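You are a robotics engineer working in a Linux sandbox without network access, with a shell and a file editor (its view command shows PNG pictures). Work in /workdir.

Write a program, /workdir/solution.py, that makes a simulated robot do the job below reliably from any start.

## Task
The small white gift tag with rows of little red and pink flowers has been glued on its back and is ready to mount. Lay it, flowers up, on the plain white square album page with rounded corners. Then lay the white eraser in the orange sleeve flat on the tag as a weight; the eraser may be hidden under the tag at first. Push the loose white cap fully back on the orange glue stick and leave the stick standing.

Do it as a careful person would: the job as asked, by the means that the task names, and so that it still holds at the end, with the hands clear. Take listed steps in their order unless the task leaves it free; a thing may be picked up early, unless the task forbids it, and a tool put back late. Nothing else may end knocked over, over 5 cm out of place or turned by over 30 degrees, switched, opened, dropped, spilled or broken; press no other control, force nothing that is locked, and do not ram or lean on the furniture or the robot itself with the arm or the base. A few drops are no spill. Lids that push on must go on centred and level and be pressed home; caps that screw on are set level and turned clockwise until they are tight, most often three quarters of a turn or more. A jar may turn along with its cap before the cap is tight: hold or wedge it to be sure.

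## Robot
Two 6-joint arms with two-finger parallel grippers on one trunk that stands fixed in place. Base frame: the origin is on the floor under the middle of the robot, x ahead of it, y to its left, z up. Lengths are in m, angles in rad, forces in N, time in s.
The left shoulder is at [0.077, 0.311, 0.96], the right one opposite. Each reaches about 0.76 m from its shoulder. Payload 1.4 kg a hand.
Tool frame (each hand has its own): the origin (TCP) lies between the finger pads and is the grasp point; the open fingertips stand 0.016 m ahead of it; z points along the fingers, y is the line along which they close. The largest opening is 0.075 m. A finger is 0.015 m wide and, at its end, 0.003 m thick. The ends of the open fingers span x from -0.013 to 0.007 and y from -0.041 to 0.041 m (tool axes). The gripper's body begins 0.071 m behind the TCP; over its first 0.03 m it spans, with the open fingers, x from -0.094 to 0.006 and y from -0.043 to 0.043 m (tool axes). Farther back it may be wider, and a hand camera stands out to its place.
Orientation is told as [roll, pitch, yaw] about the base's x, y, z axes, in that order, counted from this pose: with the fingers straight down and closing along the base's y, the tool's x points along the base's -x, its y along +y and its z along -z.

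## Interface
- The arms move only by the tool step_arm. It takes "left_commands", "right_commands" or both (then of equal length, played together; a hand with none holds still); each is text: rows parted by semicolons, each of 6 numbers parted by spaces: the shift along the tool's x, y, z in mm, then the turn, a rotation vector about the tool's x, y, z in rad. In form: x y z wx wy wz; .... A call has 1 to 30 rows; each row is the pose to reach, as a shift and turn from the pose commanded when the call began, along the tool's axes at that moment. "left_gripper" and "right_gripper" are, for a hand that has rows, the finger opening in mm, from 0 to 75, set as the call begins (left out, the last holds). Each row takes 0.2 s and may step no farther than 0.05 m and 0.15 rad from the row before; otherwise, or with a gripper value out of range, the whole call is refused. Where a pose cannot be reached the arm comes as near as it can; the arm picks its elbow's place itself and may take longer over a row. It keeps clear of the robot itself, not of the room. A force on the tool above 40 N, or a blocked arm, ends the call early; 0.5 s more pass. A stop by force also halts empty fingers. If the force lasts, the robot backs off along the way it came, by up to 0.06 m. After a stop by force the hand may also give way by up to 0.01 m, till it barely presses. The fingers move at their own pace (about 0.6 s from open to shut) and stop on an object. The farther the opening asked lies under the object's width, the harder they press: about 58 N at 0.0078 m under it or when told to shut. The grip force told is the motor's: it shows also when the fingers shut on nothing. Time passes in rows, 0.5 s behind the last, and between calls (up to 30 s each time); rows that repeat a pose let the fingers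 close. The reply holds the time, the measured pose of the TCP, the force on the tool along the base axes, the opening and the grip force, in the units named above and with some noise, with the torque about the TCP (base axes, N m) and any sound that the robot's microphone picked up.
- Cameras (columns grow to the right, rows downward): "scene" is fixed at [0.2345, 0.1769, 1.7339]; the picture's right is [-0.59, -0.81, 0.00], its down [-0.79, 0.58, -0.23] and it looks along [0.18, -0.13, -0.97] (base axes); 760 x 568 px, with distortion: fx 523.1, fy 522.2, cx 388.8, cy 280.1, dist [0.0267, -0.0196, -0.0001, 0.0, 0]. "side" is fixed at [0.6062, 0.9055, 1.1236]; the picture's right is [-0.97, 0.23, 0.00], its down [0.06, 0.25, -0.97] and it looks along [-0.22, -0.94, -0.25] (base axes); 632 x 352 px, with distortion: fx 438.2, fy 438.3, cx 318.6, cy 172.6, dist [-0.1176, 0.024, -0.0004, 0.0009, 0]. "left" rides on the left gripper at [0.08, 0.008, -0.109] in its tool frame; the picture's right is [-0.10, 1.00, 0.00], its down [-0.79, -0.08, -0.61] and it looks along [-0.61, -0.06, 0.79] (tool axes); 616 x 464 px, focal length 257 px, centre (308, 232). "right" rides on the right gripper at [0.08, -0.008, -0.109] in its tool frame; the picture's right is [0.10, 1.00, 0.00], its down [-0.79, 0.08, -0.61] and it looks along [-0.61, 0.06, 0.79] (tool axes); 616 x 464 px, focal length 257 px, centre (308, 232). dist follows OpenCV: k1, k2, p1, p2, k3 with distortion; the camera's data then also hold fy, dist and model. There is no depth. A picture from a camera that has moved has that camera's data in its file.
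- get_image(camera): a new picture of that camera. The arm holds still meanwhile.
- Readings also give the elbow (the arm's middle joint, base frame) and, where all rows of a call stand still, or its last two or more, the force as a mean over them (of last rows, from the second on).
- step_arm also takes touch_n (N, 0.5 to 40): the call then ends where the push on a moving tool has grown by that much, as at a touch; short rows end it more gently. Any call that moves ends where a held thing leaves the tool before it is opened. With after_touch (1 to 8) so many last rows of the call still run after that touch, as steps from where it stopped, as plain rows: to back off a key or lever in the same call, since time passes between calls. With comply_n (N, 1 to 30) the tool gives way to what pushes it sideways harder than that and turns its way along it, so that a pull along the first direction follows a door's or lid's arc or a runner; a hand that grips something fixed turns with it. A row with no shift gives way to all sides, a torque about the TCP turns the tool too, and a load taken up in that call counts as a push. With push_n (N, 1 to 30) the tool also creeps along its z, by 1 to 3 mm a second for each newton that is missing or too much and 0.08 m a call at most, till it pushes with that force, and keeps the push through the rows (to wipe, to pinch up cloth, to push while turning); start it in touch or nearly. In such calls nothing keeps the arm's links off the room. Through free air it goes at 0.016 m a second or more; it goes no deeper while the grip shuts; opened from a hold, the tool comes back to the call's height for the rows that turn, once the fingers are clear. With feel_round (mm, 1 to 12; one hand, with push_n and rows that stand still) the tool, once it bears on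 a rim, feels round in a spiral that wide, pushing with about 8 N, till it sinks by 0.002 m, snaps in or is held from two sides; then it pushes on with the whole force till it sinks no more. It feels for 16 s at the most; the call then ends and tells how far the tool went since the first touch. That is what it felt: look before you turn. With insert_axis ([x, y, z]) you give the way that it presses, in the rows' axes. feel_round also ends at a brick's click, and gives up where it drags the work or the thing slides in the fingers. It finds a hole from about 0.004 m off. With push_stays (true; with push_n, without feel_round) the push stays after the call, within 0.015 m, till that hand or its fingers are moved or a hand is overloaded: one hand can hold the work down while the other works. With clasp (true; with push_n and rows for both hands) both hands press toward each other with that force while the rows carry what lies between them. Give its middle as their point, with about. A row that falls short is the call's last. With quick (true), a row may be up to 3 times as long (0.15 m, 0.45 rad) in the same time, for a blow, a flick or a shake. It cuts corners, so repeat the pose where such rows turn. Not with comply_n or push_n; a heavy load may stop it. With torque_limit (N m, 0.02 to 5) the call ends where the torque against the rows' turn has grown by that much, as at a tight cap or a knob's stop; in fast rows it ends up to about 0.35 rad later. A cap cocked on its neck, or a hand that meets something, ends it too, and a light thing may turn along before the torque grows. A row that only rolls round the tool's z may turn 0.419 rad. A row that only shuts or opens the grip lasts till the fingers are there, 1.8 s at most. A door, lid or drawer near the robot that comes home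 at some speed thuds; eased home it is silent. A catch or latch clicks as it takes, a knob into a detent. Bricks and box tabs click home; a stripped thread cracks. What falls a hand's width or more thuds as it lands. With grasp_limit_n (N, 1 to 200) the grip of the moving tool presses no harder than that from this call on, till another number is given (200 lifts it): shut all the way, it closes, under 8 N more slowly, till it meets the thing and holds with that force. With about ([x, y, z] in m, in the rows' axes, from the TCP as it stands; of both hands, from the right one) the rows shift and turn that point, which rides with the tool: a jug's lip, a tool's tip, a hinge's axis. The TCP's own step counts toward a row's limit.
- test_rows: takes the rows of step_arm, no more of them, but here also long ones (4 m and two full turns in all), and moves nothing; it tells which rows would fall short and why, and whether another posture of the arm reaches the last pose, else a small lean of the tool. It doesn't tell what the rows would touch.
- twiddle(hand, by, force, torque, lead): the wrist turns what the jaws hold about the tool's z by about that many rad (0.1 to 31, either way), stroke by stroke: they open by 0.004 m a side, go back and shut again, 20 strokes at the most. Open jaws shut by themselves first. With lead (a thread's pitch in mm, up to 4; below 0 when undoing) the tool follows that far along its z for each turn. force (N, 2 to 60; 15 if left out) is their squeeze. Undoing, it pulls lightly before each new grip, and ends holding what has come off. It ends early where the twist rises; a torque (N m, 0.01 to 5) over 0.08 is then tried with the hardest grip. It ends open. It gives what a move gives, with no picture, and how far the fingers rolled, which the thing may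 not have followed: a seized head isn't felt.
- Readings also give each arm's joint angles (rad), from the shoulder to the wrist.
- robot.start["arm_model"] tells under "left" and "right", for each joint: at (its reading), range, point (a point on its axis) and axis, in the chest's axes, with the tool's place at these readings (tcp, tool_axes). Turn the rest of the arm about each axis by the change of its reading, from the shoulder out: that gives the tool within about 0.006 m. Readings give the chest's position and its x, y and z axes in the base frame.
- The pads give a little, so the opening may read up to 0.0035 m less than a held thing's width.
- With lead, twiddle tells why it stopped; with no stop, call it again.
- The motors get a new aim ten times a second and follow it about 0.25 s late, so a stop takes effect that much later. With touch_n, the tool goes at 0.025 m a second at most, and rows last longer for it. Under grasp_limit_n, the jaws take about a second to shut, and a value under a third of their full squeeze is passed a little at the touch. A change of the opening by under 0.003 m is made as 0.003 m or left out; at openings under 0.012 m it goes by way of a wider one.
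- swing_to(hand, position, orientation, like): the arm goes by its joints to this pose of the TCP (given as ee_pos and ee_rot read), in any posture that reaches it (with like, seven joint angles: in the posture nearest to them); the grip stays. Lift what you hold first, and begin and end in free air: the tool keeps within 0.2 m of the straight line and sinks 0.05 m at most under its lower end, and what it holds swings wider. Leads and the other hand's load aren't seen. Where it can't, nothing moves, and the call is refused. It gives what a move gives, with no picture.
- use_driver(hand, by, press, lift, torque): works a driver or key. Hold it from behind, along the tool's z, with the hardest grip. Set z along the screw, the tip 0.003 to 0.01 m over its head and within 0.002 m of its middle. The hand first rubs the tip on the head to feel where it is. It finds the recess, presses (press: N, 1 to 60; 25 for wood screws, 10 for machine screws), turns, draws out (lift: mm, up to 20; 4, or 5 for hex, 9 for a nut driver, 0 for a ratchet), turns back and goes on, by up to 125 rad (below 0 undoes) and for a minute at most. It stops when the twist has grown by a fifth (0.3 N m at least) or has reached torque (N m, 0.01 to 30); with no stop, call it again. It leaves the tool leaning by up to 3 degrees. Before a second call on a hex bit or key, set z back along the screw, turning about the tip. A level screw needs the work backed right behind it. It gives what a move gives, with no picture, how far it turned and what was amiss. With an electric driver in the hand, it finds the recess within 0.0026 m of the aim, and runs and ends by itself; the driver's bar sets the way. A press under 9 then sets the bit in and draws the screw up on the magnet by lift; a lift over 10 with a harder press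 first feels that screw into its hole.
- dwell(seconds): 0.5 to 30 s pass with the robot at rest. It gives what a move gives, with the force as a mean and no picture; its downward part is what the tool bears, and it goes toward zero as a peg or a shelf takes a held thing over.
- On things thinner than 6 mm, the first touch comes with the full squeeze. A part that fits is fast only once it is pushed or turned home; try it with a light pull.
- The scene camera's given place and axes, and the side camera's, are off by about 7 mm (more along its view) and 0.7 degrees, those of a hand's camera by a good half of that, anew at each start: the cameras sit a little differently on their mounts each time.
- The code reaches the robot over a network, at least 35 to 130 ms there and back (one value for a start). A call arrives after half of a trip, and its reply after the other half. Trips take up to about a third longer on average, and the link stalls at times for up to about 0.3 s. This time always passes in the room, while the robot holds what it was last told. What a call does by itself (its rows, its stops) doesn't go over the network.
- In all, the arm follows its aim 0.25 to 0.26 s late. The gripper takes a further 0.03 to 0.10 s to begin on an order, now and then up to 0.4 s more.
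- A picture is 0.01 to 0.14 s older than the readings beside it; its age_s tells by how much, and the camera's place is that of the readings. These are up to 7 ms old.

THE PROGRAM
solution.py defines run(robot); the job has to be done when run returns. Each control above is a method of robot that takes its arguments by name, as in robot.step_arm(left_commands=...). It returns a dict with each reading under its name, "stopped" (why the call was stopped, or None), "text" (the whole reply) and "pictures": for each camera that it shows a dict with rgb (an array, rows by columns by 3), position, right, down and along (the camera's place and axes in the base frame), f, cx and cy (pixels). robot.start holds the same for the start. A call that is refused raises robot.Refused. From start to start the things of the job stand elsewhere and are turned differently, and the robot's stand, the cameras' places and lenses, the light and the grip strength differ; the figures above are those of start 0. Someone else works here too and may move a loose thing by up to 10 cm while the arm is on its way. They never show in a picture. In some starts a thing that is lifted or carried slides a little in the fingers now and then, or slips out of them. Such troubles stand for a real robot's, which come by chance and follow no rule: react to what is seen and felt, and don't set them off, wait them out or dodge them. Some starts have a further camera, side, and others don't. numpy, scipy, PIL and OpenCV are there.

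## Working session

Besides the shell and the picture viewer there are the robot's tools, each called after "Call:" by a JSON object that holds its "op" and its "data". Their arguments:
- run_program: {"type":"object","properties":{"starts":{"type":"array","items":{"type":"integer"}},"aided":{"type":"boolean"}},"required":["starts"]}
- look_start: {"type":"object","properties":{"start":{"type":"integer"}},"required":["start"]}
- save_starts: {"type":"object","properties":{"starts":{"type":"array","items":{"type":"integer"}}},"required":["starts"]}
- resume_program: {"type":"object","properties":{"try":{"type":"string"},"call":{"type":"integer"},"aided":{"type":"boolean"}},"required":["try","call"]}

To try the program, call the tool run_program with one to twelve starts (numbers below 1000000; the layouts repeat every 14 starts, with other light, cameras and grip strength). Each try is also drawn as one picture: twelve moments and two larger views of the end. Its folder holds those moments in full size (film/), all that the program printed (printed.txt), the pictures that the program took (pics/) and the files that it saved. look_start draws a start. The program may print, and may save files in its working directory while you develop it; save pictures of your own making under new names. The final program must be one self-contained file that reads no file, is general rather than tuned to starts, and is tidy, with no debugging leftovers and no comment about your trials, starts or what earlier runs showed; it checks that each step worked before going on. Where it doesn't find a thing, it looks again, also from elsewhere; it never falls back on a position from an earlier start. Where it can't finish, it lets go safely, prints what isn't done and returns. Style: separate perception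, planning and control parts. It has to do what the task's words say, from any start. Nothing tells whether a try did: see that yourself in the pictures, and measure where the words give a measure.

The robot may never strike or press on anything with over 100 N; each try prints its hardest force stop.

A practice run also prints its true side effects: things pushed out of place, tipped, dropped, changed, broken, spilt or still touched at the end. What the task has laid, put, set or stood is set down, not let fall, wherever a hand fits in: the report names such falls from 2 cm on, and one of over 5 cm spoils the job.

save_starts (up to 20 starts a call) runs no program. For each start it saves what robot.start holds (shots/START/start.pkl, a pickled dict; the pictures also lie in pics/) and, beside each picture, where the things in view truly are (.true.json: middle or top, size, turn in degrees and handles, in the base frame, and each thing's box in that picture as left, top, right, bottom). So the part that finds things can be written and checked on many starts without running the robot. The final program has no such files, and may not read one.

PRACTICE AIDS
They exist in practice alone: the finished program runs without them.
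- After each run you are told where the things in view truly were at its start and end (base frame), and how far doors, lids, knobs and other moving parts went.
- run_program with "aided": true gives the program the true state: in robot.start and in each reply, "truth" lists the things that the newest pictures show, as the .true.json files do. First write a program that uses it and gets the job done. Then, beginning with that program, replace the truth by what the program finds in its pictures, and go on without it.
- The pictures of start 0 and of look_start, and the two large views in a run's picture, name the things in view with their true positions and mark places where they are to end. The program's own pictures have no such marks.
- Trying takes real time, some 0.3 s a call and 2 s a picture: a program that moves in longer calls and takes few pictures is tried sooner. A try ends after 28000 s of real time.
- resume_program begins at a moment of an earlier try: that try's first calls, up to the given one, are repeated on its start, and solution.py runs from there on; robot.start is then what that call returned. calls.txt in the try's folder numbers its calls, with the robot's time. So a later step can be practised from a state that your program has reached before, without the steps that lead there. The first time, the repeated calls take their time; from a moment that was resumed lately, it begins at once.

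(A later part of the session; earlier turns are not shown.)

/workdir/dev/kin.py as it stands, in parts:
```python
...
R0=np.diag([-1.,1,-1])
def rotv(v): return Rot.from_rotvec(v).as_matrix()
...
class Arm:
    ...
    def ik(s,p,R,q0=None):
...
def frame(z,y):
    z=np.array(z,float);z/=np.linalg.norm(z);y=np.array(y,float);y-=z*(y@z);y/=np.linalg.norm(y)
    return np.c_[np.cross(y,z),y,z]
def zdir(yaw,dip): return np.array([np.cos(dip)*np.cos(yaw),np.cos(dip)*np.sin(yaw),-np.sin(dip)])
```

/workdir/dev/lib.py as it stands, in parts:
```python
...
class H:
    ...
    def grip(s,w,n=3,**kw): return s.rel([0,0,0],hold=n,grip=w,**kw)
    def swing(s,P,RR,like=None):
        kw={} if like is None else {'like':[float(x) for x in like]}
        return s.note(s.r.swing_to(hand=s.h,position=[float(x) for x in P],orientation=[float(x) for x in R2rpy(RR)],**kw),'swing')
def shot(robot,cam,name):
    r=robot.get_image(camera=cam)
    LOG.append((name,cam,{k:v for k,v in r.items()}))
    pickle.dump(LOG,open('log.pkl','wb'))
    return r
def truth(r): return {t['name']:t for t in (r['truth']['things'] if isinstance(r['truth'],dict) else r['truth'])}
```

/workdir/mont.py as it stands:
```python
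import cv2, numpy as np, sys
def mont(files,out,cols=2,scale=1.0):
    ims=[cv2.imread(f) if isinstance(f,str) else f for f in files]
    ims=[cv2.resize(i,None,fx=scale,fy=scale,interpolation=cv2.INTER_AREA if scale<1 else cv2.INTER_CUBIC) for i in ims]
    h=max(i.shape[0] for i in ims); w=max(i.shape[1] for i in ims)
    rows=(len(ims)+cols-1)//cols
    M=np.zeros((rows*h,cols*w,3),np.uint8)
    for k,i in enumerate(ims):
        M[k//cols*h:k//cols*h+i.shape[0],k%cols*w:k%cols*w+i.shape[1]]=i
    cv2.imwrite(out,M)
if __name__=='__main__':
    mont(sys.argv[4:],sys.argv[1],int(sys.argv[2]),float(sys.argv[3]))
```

View /workdir/v/a.png

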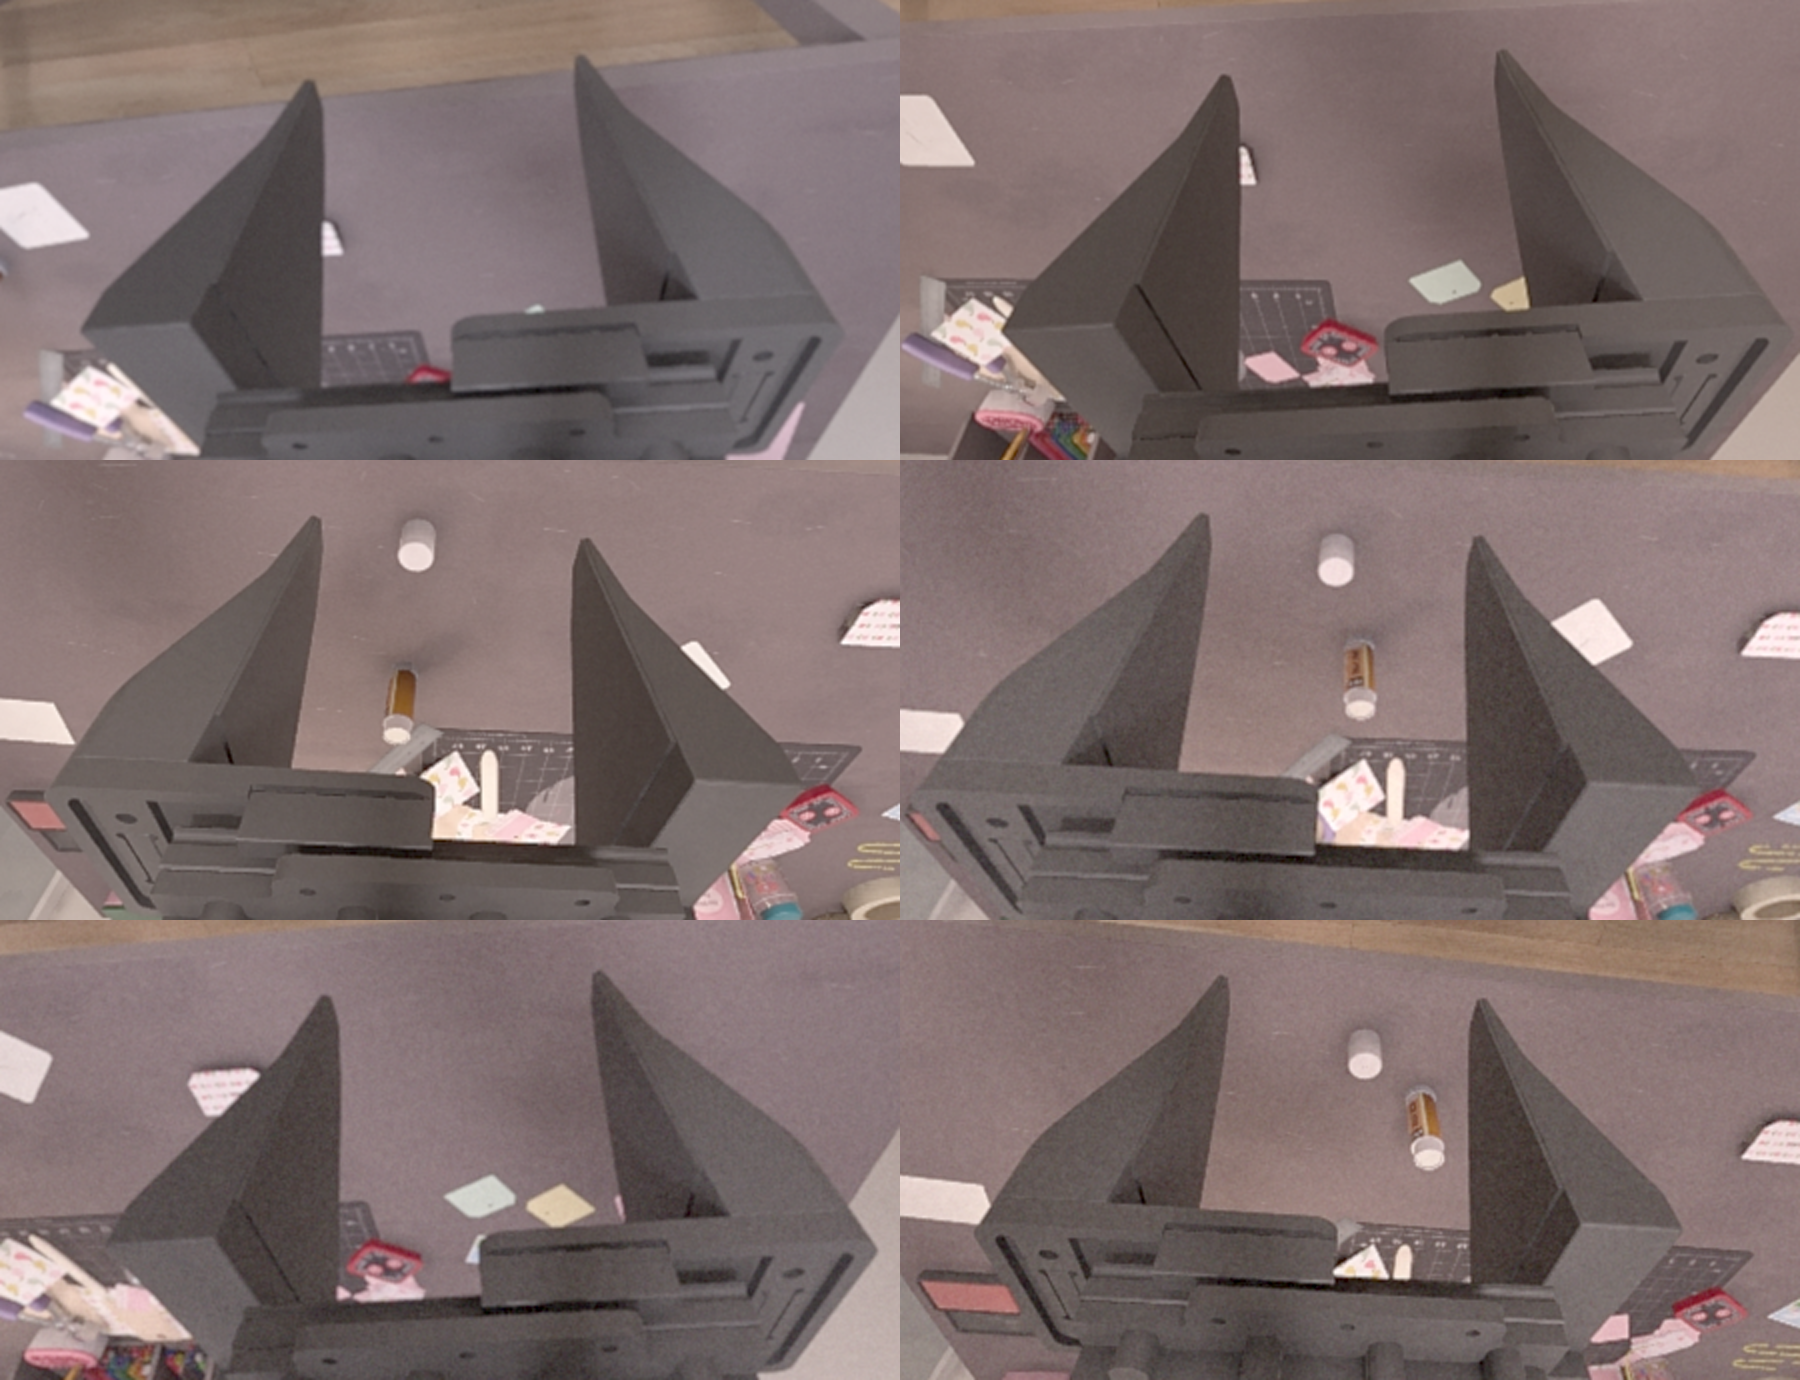

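```bash
cd /workdir; cat >> dev/lib.py <<'E'
MOUNT={'left':(np.array([0.08,0.008,-0.109]),frame([-0.6092,-0.0597,0.7908],np.cross([-0.6092,-0.0597,0.7908],[-0.0975,0.9952,0]))),
       'right':(np.array([0.08,-0.008,-0.109]),frame([-0.6092,0.0597,0.7908],np.cross([-0.6092,0.0597,0.7908],[0.0975,0.9952,0])))}
def go(Hh,A,P,R):
    q,e=A.ik(np.array(P),R,np.array(Hh.last[Hh.h+'_joint angles'])); print('ik',q,e)
    Hh.swing(P,R,q)
E
cat > dev/e2.py <<'E'
def run(robot):
    T=truth(robot.start)
    L=H(robot,'left'); A=Arm(robot.start,'left'); Rh=H(robot,'right'); B=Arm(robot.start,'right')
    go(L,A,[0.42,0.10,0.93],R0)
    L.grip(30)
    Rr=frame(zdir(np.radians(50),np.radians(5)),[0,0,1])
    go(Rh,B,[0.44,-0.03,0.94],Rr)
    shot(robot,'right','prof'); shot(robot,'side','prof')
    go(L,A,[0.42,0.10,0.93],rotv([0,0,np.pi/2])@R0)
    shot(robot,'right','prof2')
    go(L,A,[0.3,0.4,0.99],R0)
    st=np.array(T['glue stick']['centre']); cap=np.array(T['glue stick cap']['centre'])
    for dip in [90,55]:
        R=frame(zdir(0,np.radians(dip)),[0,1,0])
        go(Rh,B,[0.4,-0.15,0.95],R)
        go(Rh,B,st+[0,0,0.065],R); shot(robot,'right','stick%d'%dip)
        go(Rh,B,cap+[0,0,0.045],R); shot(robot,'right','cap%d'%dip)
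E
cat dev/kin.py dev/lib.py dev/e2.py > solution.py
```

```text
(no output)
```

Call:
{"op": "run_program", "data": {"starts": [2], "aided": true}}

```text
start 2: the program crashed; ended at 10 s after 10 calls; force stops 0; side effects: none; picture: runs/003_start2/film.png
truly, at the start (base frame, m): floral tag middle [0.499, 0.26, 0.772], turned -90.0 degrees; album page middle [0.594, 0.105, 0.76], turned 44.0 degrees; eraser middle [0.5, 0.26, 0.766], turned -90.0 degrees; glue stick middle [0.596, -0.162, 0.803], turned -56.0 degrees; glue stick cap middle [0.44, -0.15, 0.777], turned -90.0 degrees; glue core middle [0.596, -0.162, 0.823], slid to -0.0 (shut 0.0, open 0.012); glue stick knob middle [0.596, -0.162, 0.764], turned to -0.0 degrees (shut 0.0, open 720.0)
truly, at the end (base frame, m): floral tag middle [0.499, 0.26, 0.772], turned -90.0 degrees; album page middle [0.594, 0.105, 0.76], turned 44.0 degrees; eraser middle [0.5, 0.26, 0.766], turned -90.0 degrees; glue stick middle [0.596, -0.162, 0.803], turned -56.0 degrees; glue stick cap middle [0.44, -0.15, 0.777], turned -90.0 degrees; glue core middle [0.596, -0.162, 0.823], slid to -0.0 (shut 0.0, open 0.012); glue stick knob middle [0.596, -0.162, 0.764], turned to -0.0 degrees (shut 0.0, open 720.0); pear card middle [0.775, -0.118, 0.776], turned 23.0 degrees; offcut card middle [0.779, -0.171, 0.76], turned 19.0 degrees; bone folder middle [0.786, -0.061, 0.765], turned -174.0 degrees; plain gift tag middle [0.683, 0.465, 0.76], turned 121.0 degrees
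truly, parts that move: glue core slides from 0 (shut) to 12 (open) mm: -0 at the start, -0 to -0 on the way, -0 at the end; glue stick knob turns from 0 (shut) to 720 (open) degrees: -0 at the start, -0 to -0 on the way, -0 at the end; clip jaw turns from 0 (shut) to 32 (open) degrees: 2 at the start, 2 to 2 on the way, 2 at the end; booklet cover turns from 0 (shut) to 178 (open) degrees: -0 at the start, -0 to -0 on the way, -0 at the end
ik [0.459  0.7463 0.     0.9994 1.3959 1.5709 0.4592] 6.282704672622216e-06
swing t 1.4 p [0.4183, 0.098, 0.9333] rot [-0.007, -0.007, -0.008] F [-10.3, 4.5, -2.6] w 0.0751 gf 0.2 stop None pics []
rel t 3.2 p [0.4187, 0.0993, 0.9326] rot [-0.005, -0.004, -0.005] F [-6.4, 1.7, -2.4] w 0.0302 gf 0.1 stop None pics []
ik [ 0.3578  0.5082  0.      2.4391 -1.2762  1.0579  1.5215] 1.7206187219722017e-07
swing t 4.8 p [0.4424, -0.0286, 0.9449] rot [1.492, -0.007, -0.705] F [1.7, 1.4, 3.8] w 0.0751 gf 0.2 stop None pics []
ik [0.4082 0.4776 0.     1.4294 1.2347 1.5709 1.9791] 1.5101553399852766e-07
swing t 6.2 p [0.42, 0.0978, 0.9265] rot [0.007, -0.002, 1.567] F [8.4, -5.0, 1.6] w 0.0302 gf 0.0 stop None pics []
ik [-0.339   0.1109  0.      1.6688  1.362   1.5709 -0.3389] 8.52187080826305e-06
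swing t 7.8 p [0.3021, 0.4013, 0.989] rot [0.007, 0.002, 0.005] F [0.8, -0.7, 0.3] w 0.0302 gf 0.1 stop None pics []
ik [0.3727 0.5608 0.     1.2233 1.3576 1.5708 0.3724] 4.794868654413743e-07
swing t 9.5 p [0.3989, -0.1511, 0.9512] rot [0.005, 0.0, -0.005] F [-8.4, -2.5, -3.5] w 0.0751 gf 0.0 stop None pics []
ik [0.2337 1.2147 0.     0.436  1.3528 1.5705 0.235 ] 0.06640541051948073
Traceback (most recent call last):
  File "solution.py", line 93, in run
    go(Rh,B,st+[0,0,0.065],R); shot(robot,'right','stick%d'%dip)
    ~~^^^^^^^^^^^^^^^^^^^^^^^
  File "solution.py", line 77, in go
    Hh.swing(P,R,q)
    ~~~~~~~~^^^^^^^
  File "solution.py", line 66, in swing
    return s.note(s.r.swing_to(hand=s.h,position=[float(x) for x in P],orientation=[float(x) for x in R2rpy(RR)],**kw),'swing')
                  ~~~~~~~~~~~~^^^^^^^^^^^^^^^^^^^^^^^^^^^^^^^^^^^^^^^^^^^^^^^^^^^^^^^^^^^^^^^^^^^^^^^^^^^^^^^^^^^^^^^^
Refused: it found no way there; nothing moved
```

```bash
cd /workdir; sed -i 's/for dip in \[90,55\]/for dip in [60,35]/; s/go(Rh,B,\[0.4,-0.15,0.95\],R)/go(Rh,B,[0.48,-0.15,0.92],R)/; s/R=frame(zdir(0,np.radians(dip)),\[0,1,0\])/R=frame(zdir(0.25,np.radians(dip)),[-np.sin(.25),np.cos(.25),0])/' dev/e2.py; cat dev/kin.py dev/lib.py dev/e2.py > solution.py
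```

```text
(no output)
```

Call:
{"op": "run_program", "data": {"starts": [2], "aided": true}}

```text
start 2: the program ran to its end; ended at 15 s after 18 calls; force stops 0; side effects: none; picture: runs/004_start2/film.png
truly, at the start (base frame, m): floral tag middle [0.499, 0.26, 0.772], turned -90.0 degrees; album page middle [0.594, 0.105, 0.76], turned 44.0 degrees; eraser middle [0.5, 0.26, 0.766], turned -90.0 degrees; glue stick middle [0.596, -0.162, 0.803], turned -56.0 degrees; glue stick cap middle [0.44, -0.15, 0.777], turned -90.0 degrees; glue core middle [0.596, -0.162, 0.823], slid to -0.0 (shut 0.0, open 0.012); glue stick knob middle [0.596, -0.162, 0.764], turned to -0.0 degrees (shut 0.0, open 720.0)
truly, at the end (base frame, m): floral tag middle [0.499, 0.26, 0.772], turned -90.0 degrees; album page middle [0.594, 0.105, 0.76], turned 44.0 degrees; eraser middle [0.5, 0.26, 0.766], turned -90.0 degrees; glue stick middle [0.596, -0.162, 0.803], turned -56.0 degrees; glue stick cap middle [0.44, -0.15, 0.777], turned -90.0 degrees; glue core middle [0.596, -0.162, 0.823], slid to -0.0 (shut 0.0, open 0.012); glue stick knob middle [0.596, -0.162, 0.764], turned to -0.0 degrees (shut 0.0, open 720.0); pear card middle [0.775, -0.118, 0.776], turned 23.0 degrees; offcut card middle [0.779, -0.171, 0.76], turned 19.0 degrees; bone folder middle [0.786, -0.061, 0.765], turned -174.0 degrees; ruler middle [0.816, -0.221, 0.762], turned -33.0 degrees; rubber stamp middle [0.7, -0.46, 0.792], turned -80.0 degrees; punch pliers middle [0.863, -0.147, 0.775], turned 22.0 degrees; pliers handle middle [0.866, -0.191, 0.774], turned to -0.0 degrees (shut 0.0, open 8.0); luggage tag middle [0.869, -0.171, 0.763], turned -179.0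 degrees; glue bottle middle [0.801, 0.114, 0.782], turned 146.0 degrees
truly, parts that move: glue core slides from 0 (shut) to 12 (open) mm: -0 at the start, -0 to -0 on the way, -0 at the end; glue stick knob turns from 0 (shut) to 720 (open) degrees: -0 at the start, -0 to -0 on the way, -0 at the end; clip jaw turns from 0 (shut) to 32 (open) degrees: 2 at the start, 2 to 2 on the way, 2 at the end; booklet cover turns from 0 (shut) to 178 (open) degrees: -0 at the start, -0 to -0 on the way, -0 at the end; pliers handle turns from 0 (shut) to 8 (open) degrees: -0 at the start, -0 to -0 on the way, -0 at the end
ik [0.459  0.7463 0.     0.9994 1.3959 1.5709 0.4592] 6.282704672622216e-06
swing t 1.4 p [0.4183, 0.098, 0.9333] rot [-0.007, -0.007, -0.008] F [-10.3, 4.5, -2.6] w 0.0751 gf 0.2 stop None pics []
rel t 3.1 p [0.4187, 0.0993, 0.9326] rot [-0.005, -0.004, -0.005] F [-6.4, 1.7, -2.4] w 0.0302 gf 0.1 stop None pics []
ik [ 0.3578  0.5082  0.      2.4391 -1.2762  1.0579  1.5215] 1.7206187219722017e-07
swing t 4.8 p [0.4424, -0.0281, 0.9448] rot [1.49, -0.014, -0.7] F [1.8, 1.5, 3.1] w 0.0751 gf 0.2 stop None pics []
ik [0.4082 0.4776 0.     1.4294 1.2347 1.5709 1.9791] 1.5101553399852766e-07
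swing t 6.2 p [0.4194, 0.0978, 0.9265] rot [0.007, -0.003, 1.562] F [5.8, -3.2, 1.6] w 0.0302 gf 0.0 stop None pics []
ik [-0.339   0.1109  0.      1.6688  1.362   1.5709 -0.3389] 8.513091456699269e-06
swing t 7.8 p [0.3029, 0.4013, 0.9889] rot [0.007, -0.003, 0.001] F [5.9, 1.9, 2.6] w 0.0302 gf 0.1 stop None pics []
ik [0.3538 0.3818 0.     1.648  0.5906 1.6225 0.0897] 9.813016088435055e-06
swing t 9.2 p [0.4775, -0.1487, 0.9119] rot [0.005, -0.508, 0.251] F [4.0, 1.8, -0.7] w 0.0751 gf 0.0 stop None pics []
ik [0.2525 0.8687 0.     1.0708 0.6786 1.572  0.002 ] 1.6374568444050644e-06
swing t 10.3 p [0.5959, -0.1617, 0.872] rot [-0.004, -0.532, 0.246] F [-10.4, -2.3, -1.6] w 0.0751 gf 0.0 stop None pics []
ik [0.3918 0.4079 0.     2.0402 0.1743 1.6414 0.1228] 9.91582351100127e-08
swing t 11.8 p [0.4399, -0.1498, 0.8185] rot [0.002, -0.513, 0.255] F [4.6, 0.9, -1.4] w 0.0751 gf 0.0 stop None pics []
ik [ 0.3741  0.1431  0.      2.1964 -0.1541  1.6722  0.0713] 4.028190893307173e-06
swing t 12.8 p [0.4816, -0.1463, 0.9218] rot [0.017, -0.962, 0.243] F [2.7, 1.2, -0.2] w 0.0751 gf 0.0 stop None pics []
ik [ 0.2529  0.6021  0.      1.7768 -0.1972  1.573   0.0015] 9.330961974335539e-06
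swing t 13.8 p [0.5942, -0.1627, 0.871] rot [0.007, -0.958, 0.239] F [-8.9, -1.1, 2.2] w 0.0751 gf 0.0 stop None pics []
ik [ 0.423   0.327   0.      2.4949 -0.6331  1.7121  0.0997] 9.662917138468458e-07
swing t 15.2 p [0.4408, -0.1494, 0.8195] rot [0.001, -0.948, 0.255] F [4.3, 0.0, -1.8] w 0.0751 gf 0.1 stop None pics []
```

```bash
cd /workdir; python3 - <<'E'
import cv2,glob
from mont import mont
fs=[f for f in sorted(glob.glob('runs/004_start2/pics/*right.png')) if '000_' not in f]
mont([(255*(cv2.imread(f)/255.)**0.7).astype('uint8') for f in fs],'v/a.png',3,1)
E
```

```text
(no output)
```

View /workdir/v/a.png

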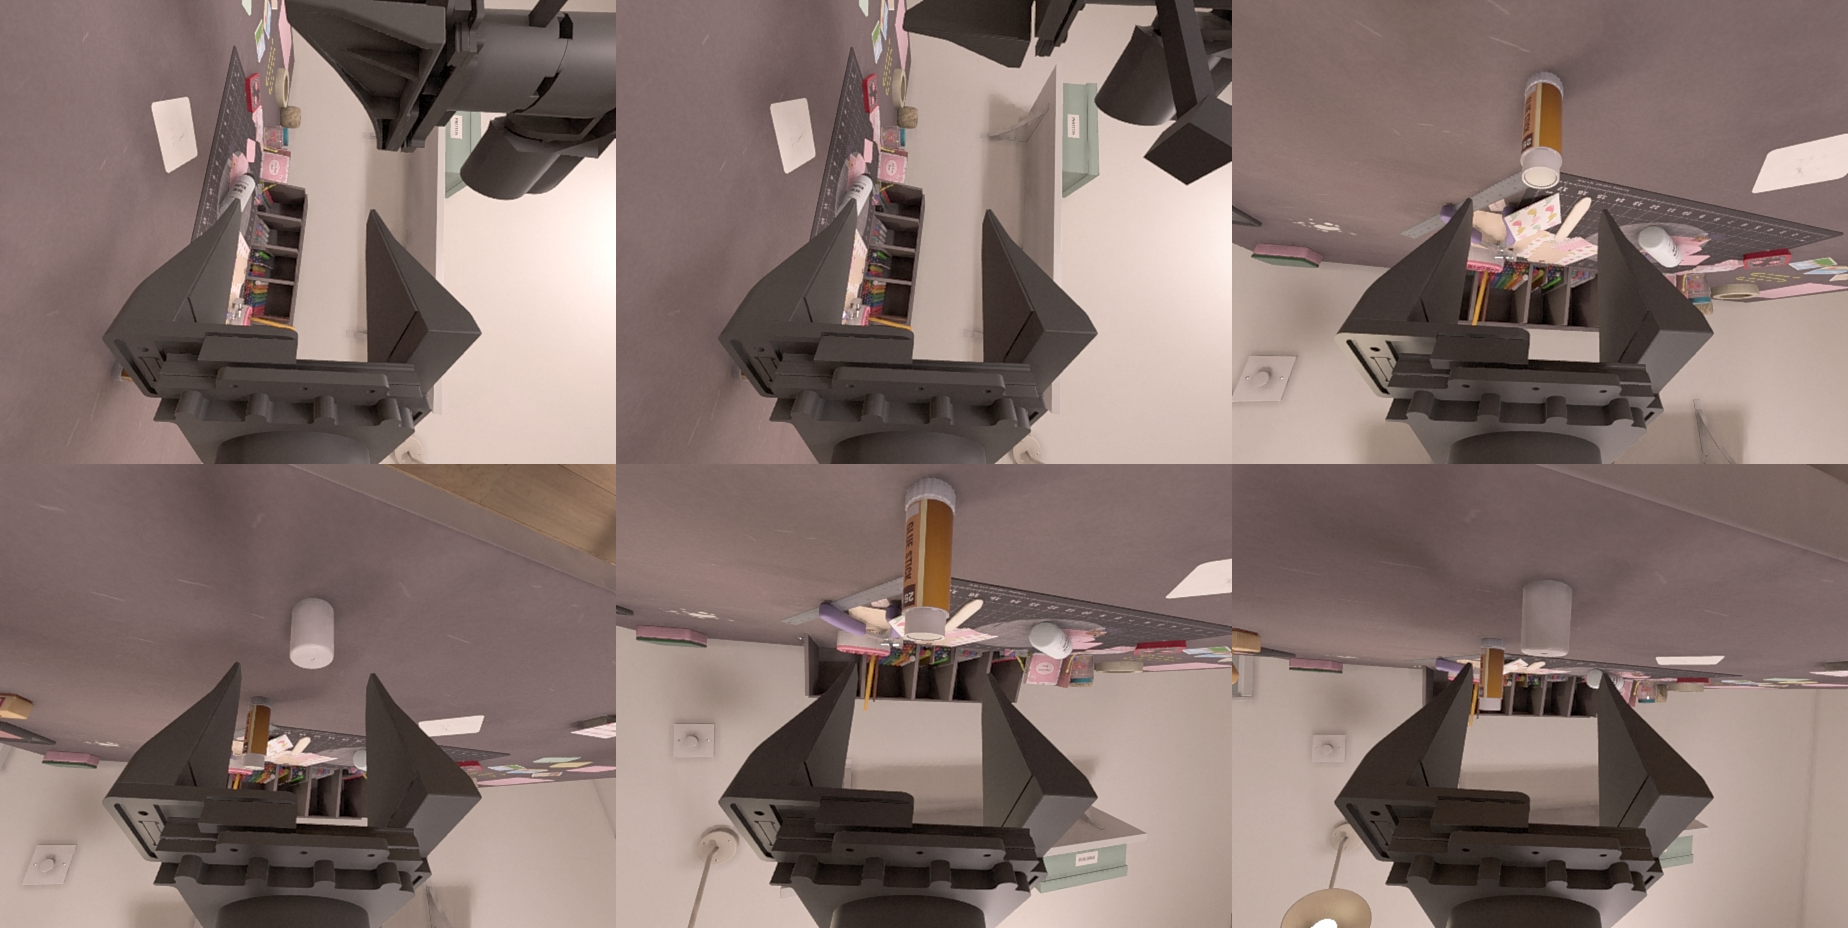

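```bash
cd /workdir; python3 - <<'E'
import cv2,glob
from mont import mont
fs=[f for f in sorted(glob.glob('runs/004_start2/pics/*right.png')) if '000_' not in f]
I=[cv2.imread(f) for f in fs]
g=lambda i:(255*(i/255.)**0.7).astype('uint8')
mont([g(I[0][0:190,270:460]),g(I[1][0:190,270:460]),I[2][40:230,220:410],I[3][70:260,220:410],I[4][0:190,220:410],I[5][70:260,220:410]],'v/a.png',3,3.3)
E
```

```text
(no output)
```

View /workdir/v/a.png

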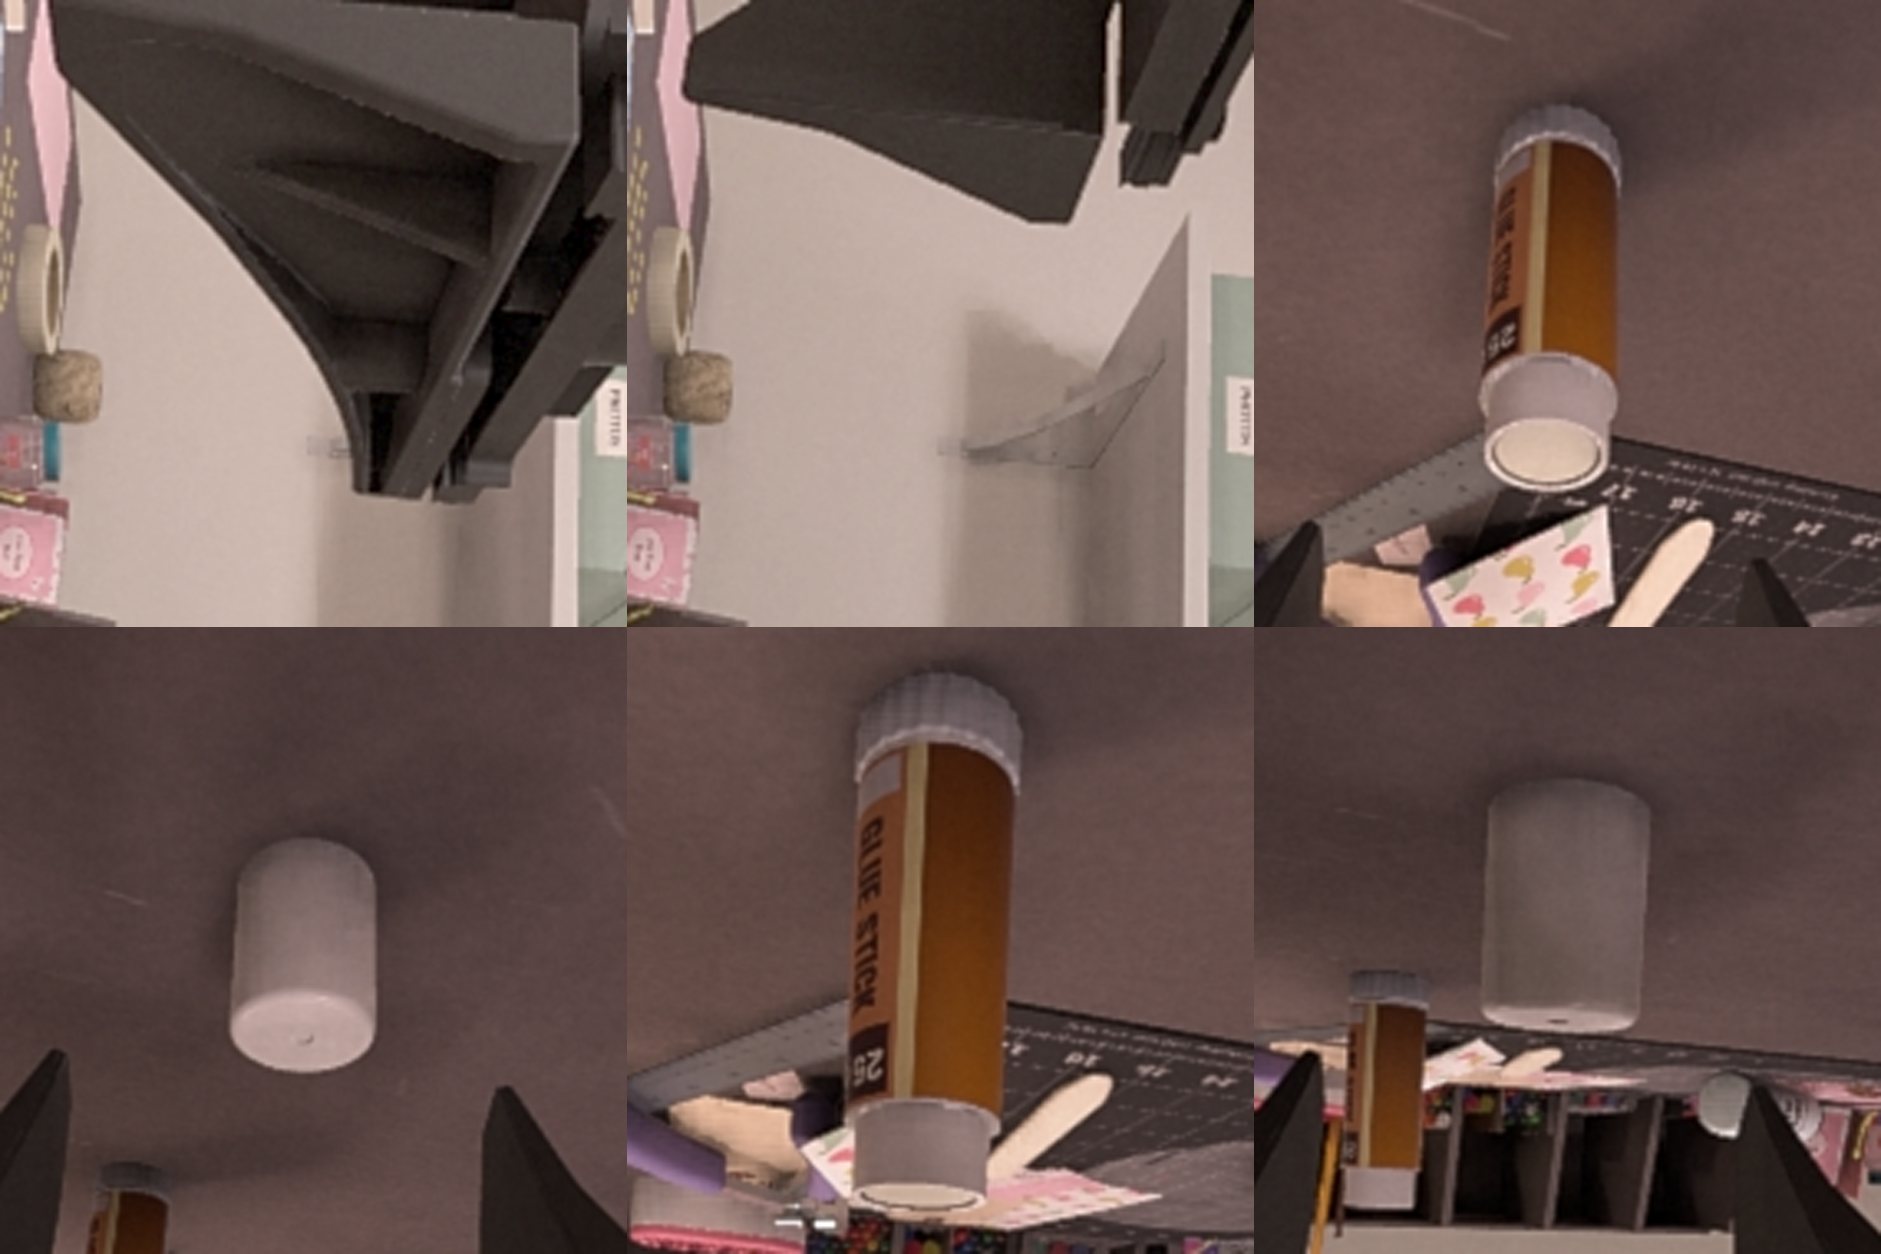

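```bash
cd /workdir; cat > dev/e3.py <<'E'
def run(robot):
    for h,sg in (('left',1),('right',-1)):
        L=H(robot,h); A=Arm(robot.start,h)
        R=frame(zdir(0,np.radians(15)),[0,1,0])
        go(L,A,[0.55,0.3*sg,1.0],R)
        for w in [75,35,6]:
            L.grip(w,2); shot(robot,h,'w%d'%w)
E
cat dev/kin.py dev/lib.py dev/e3.py > solution.py
```

```text
(no output)
```

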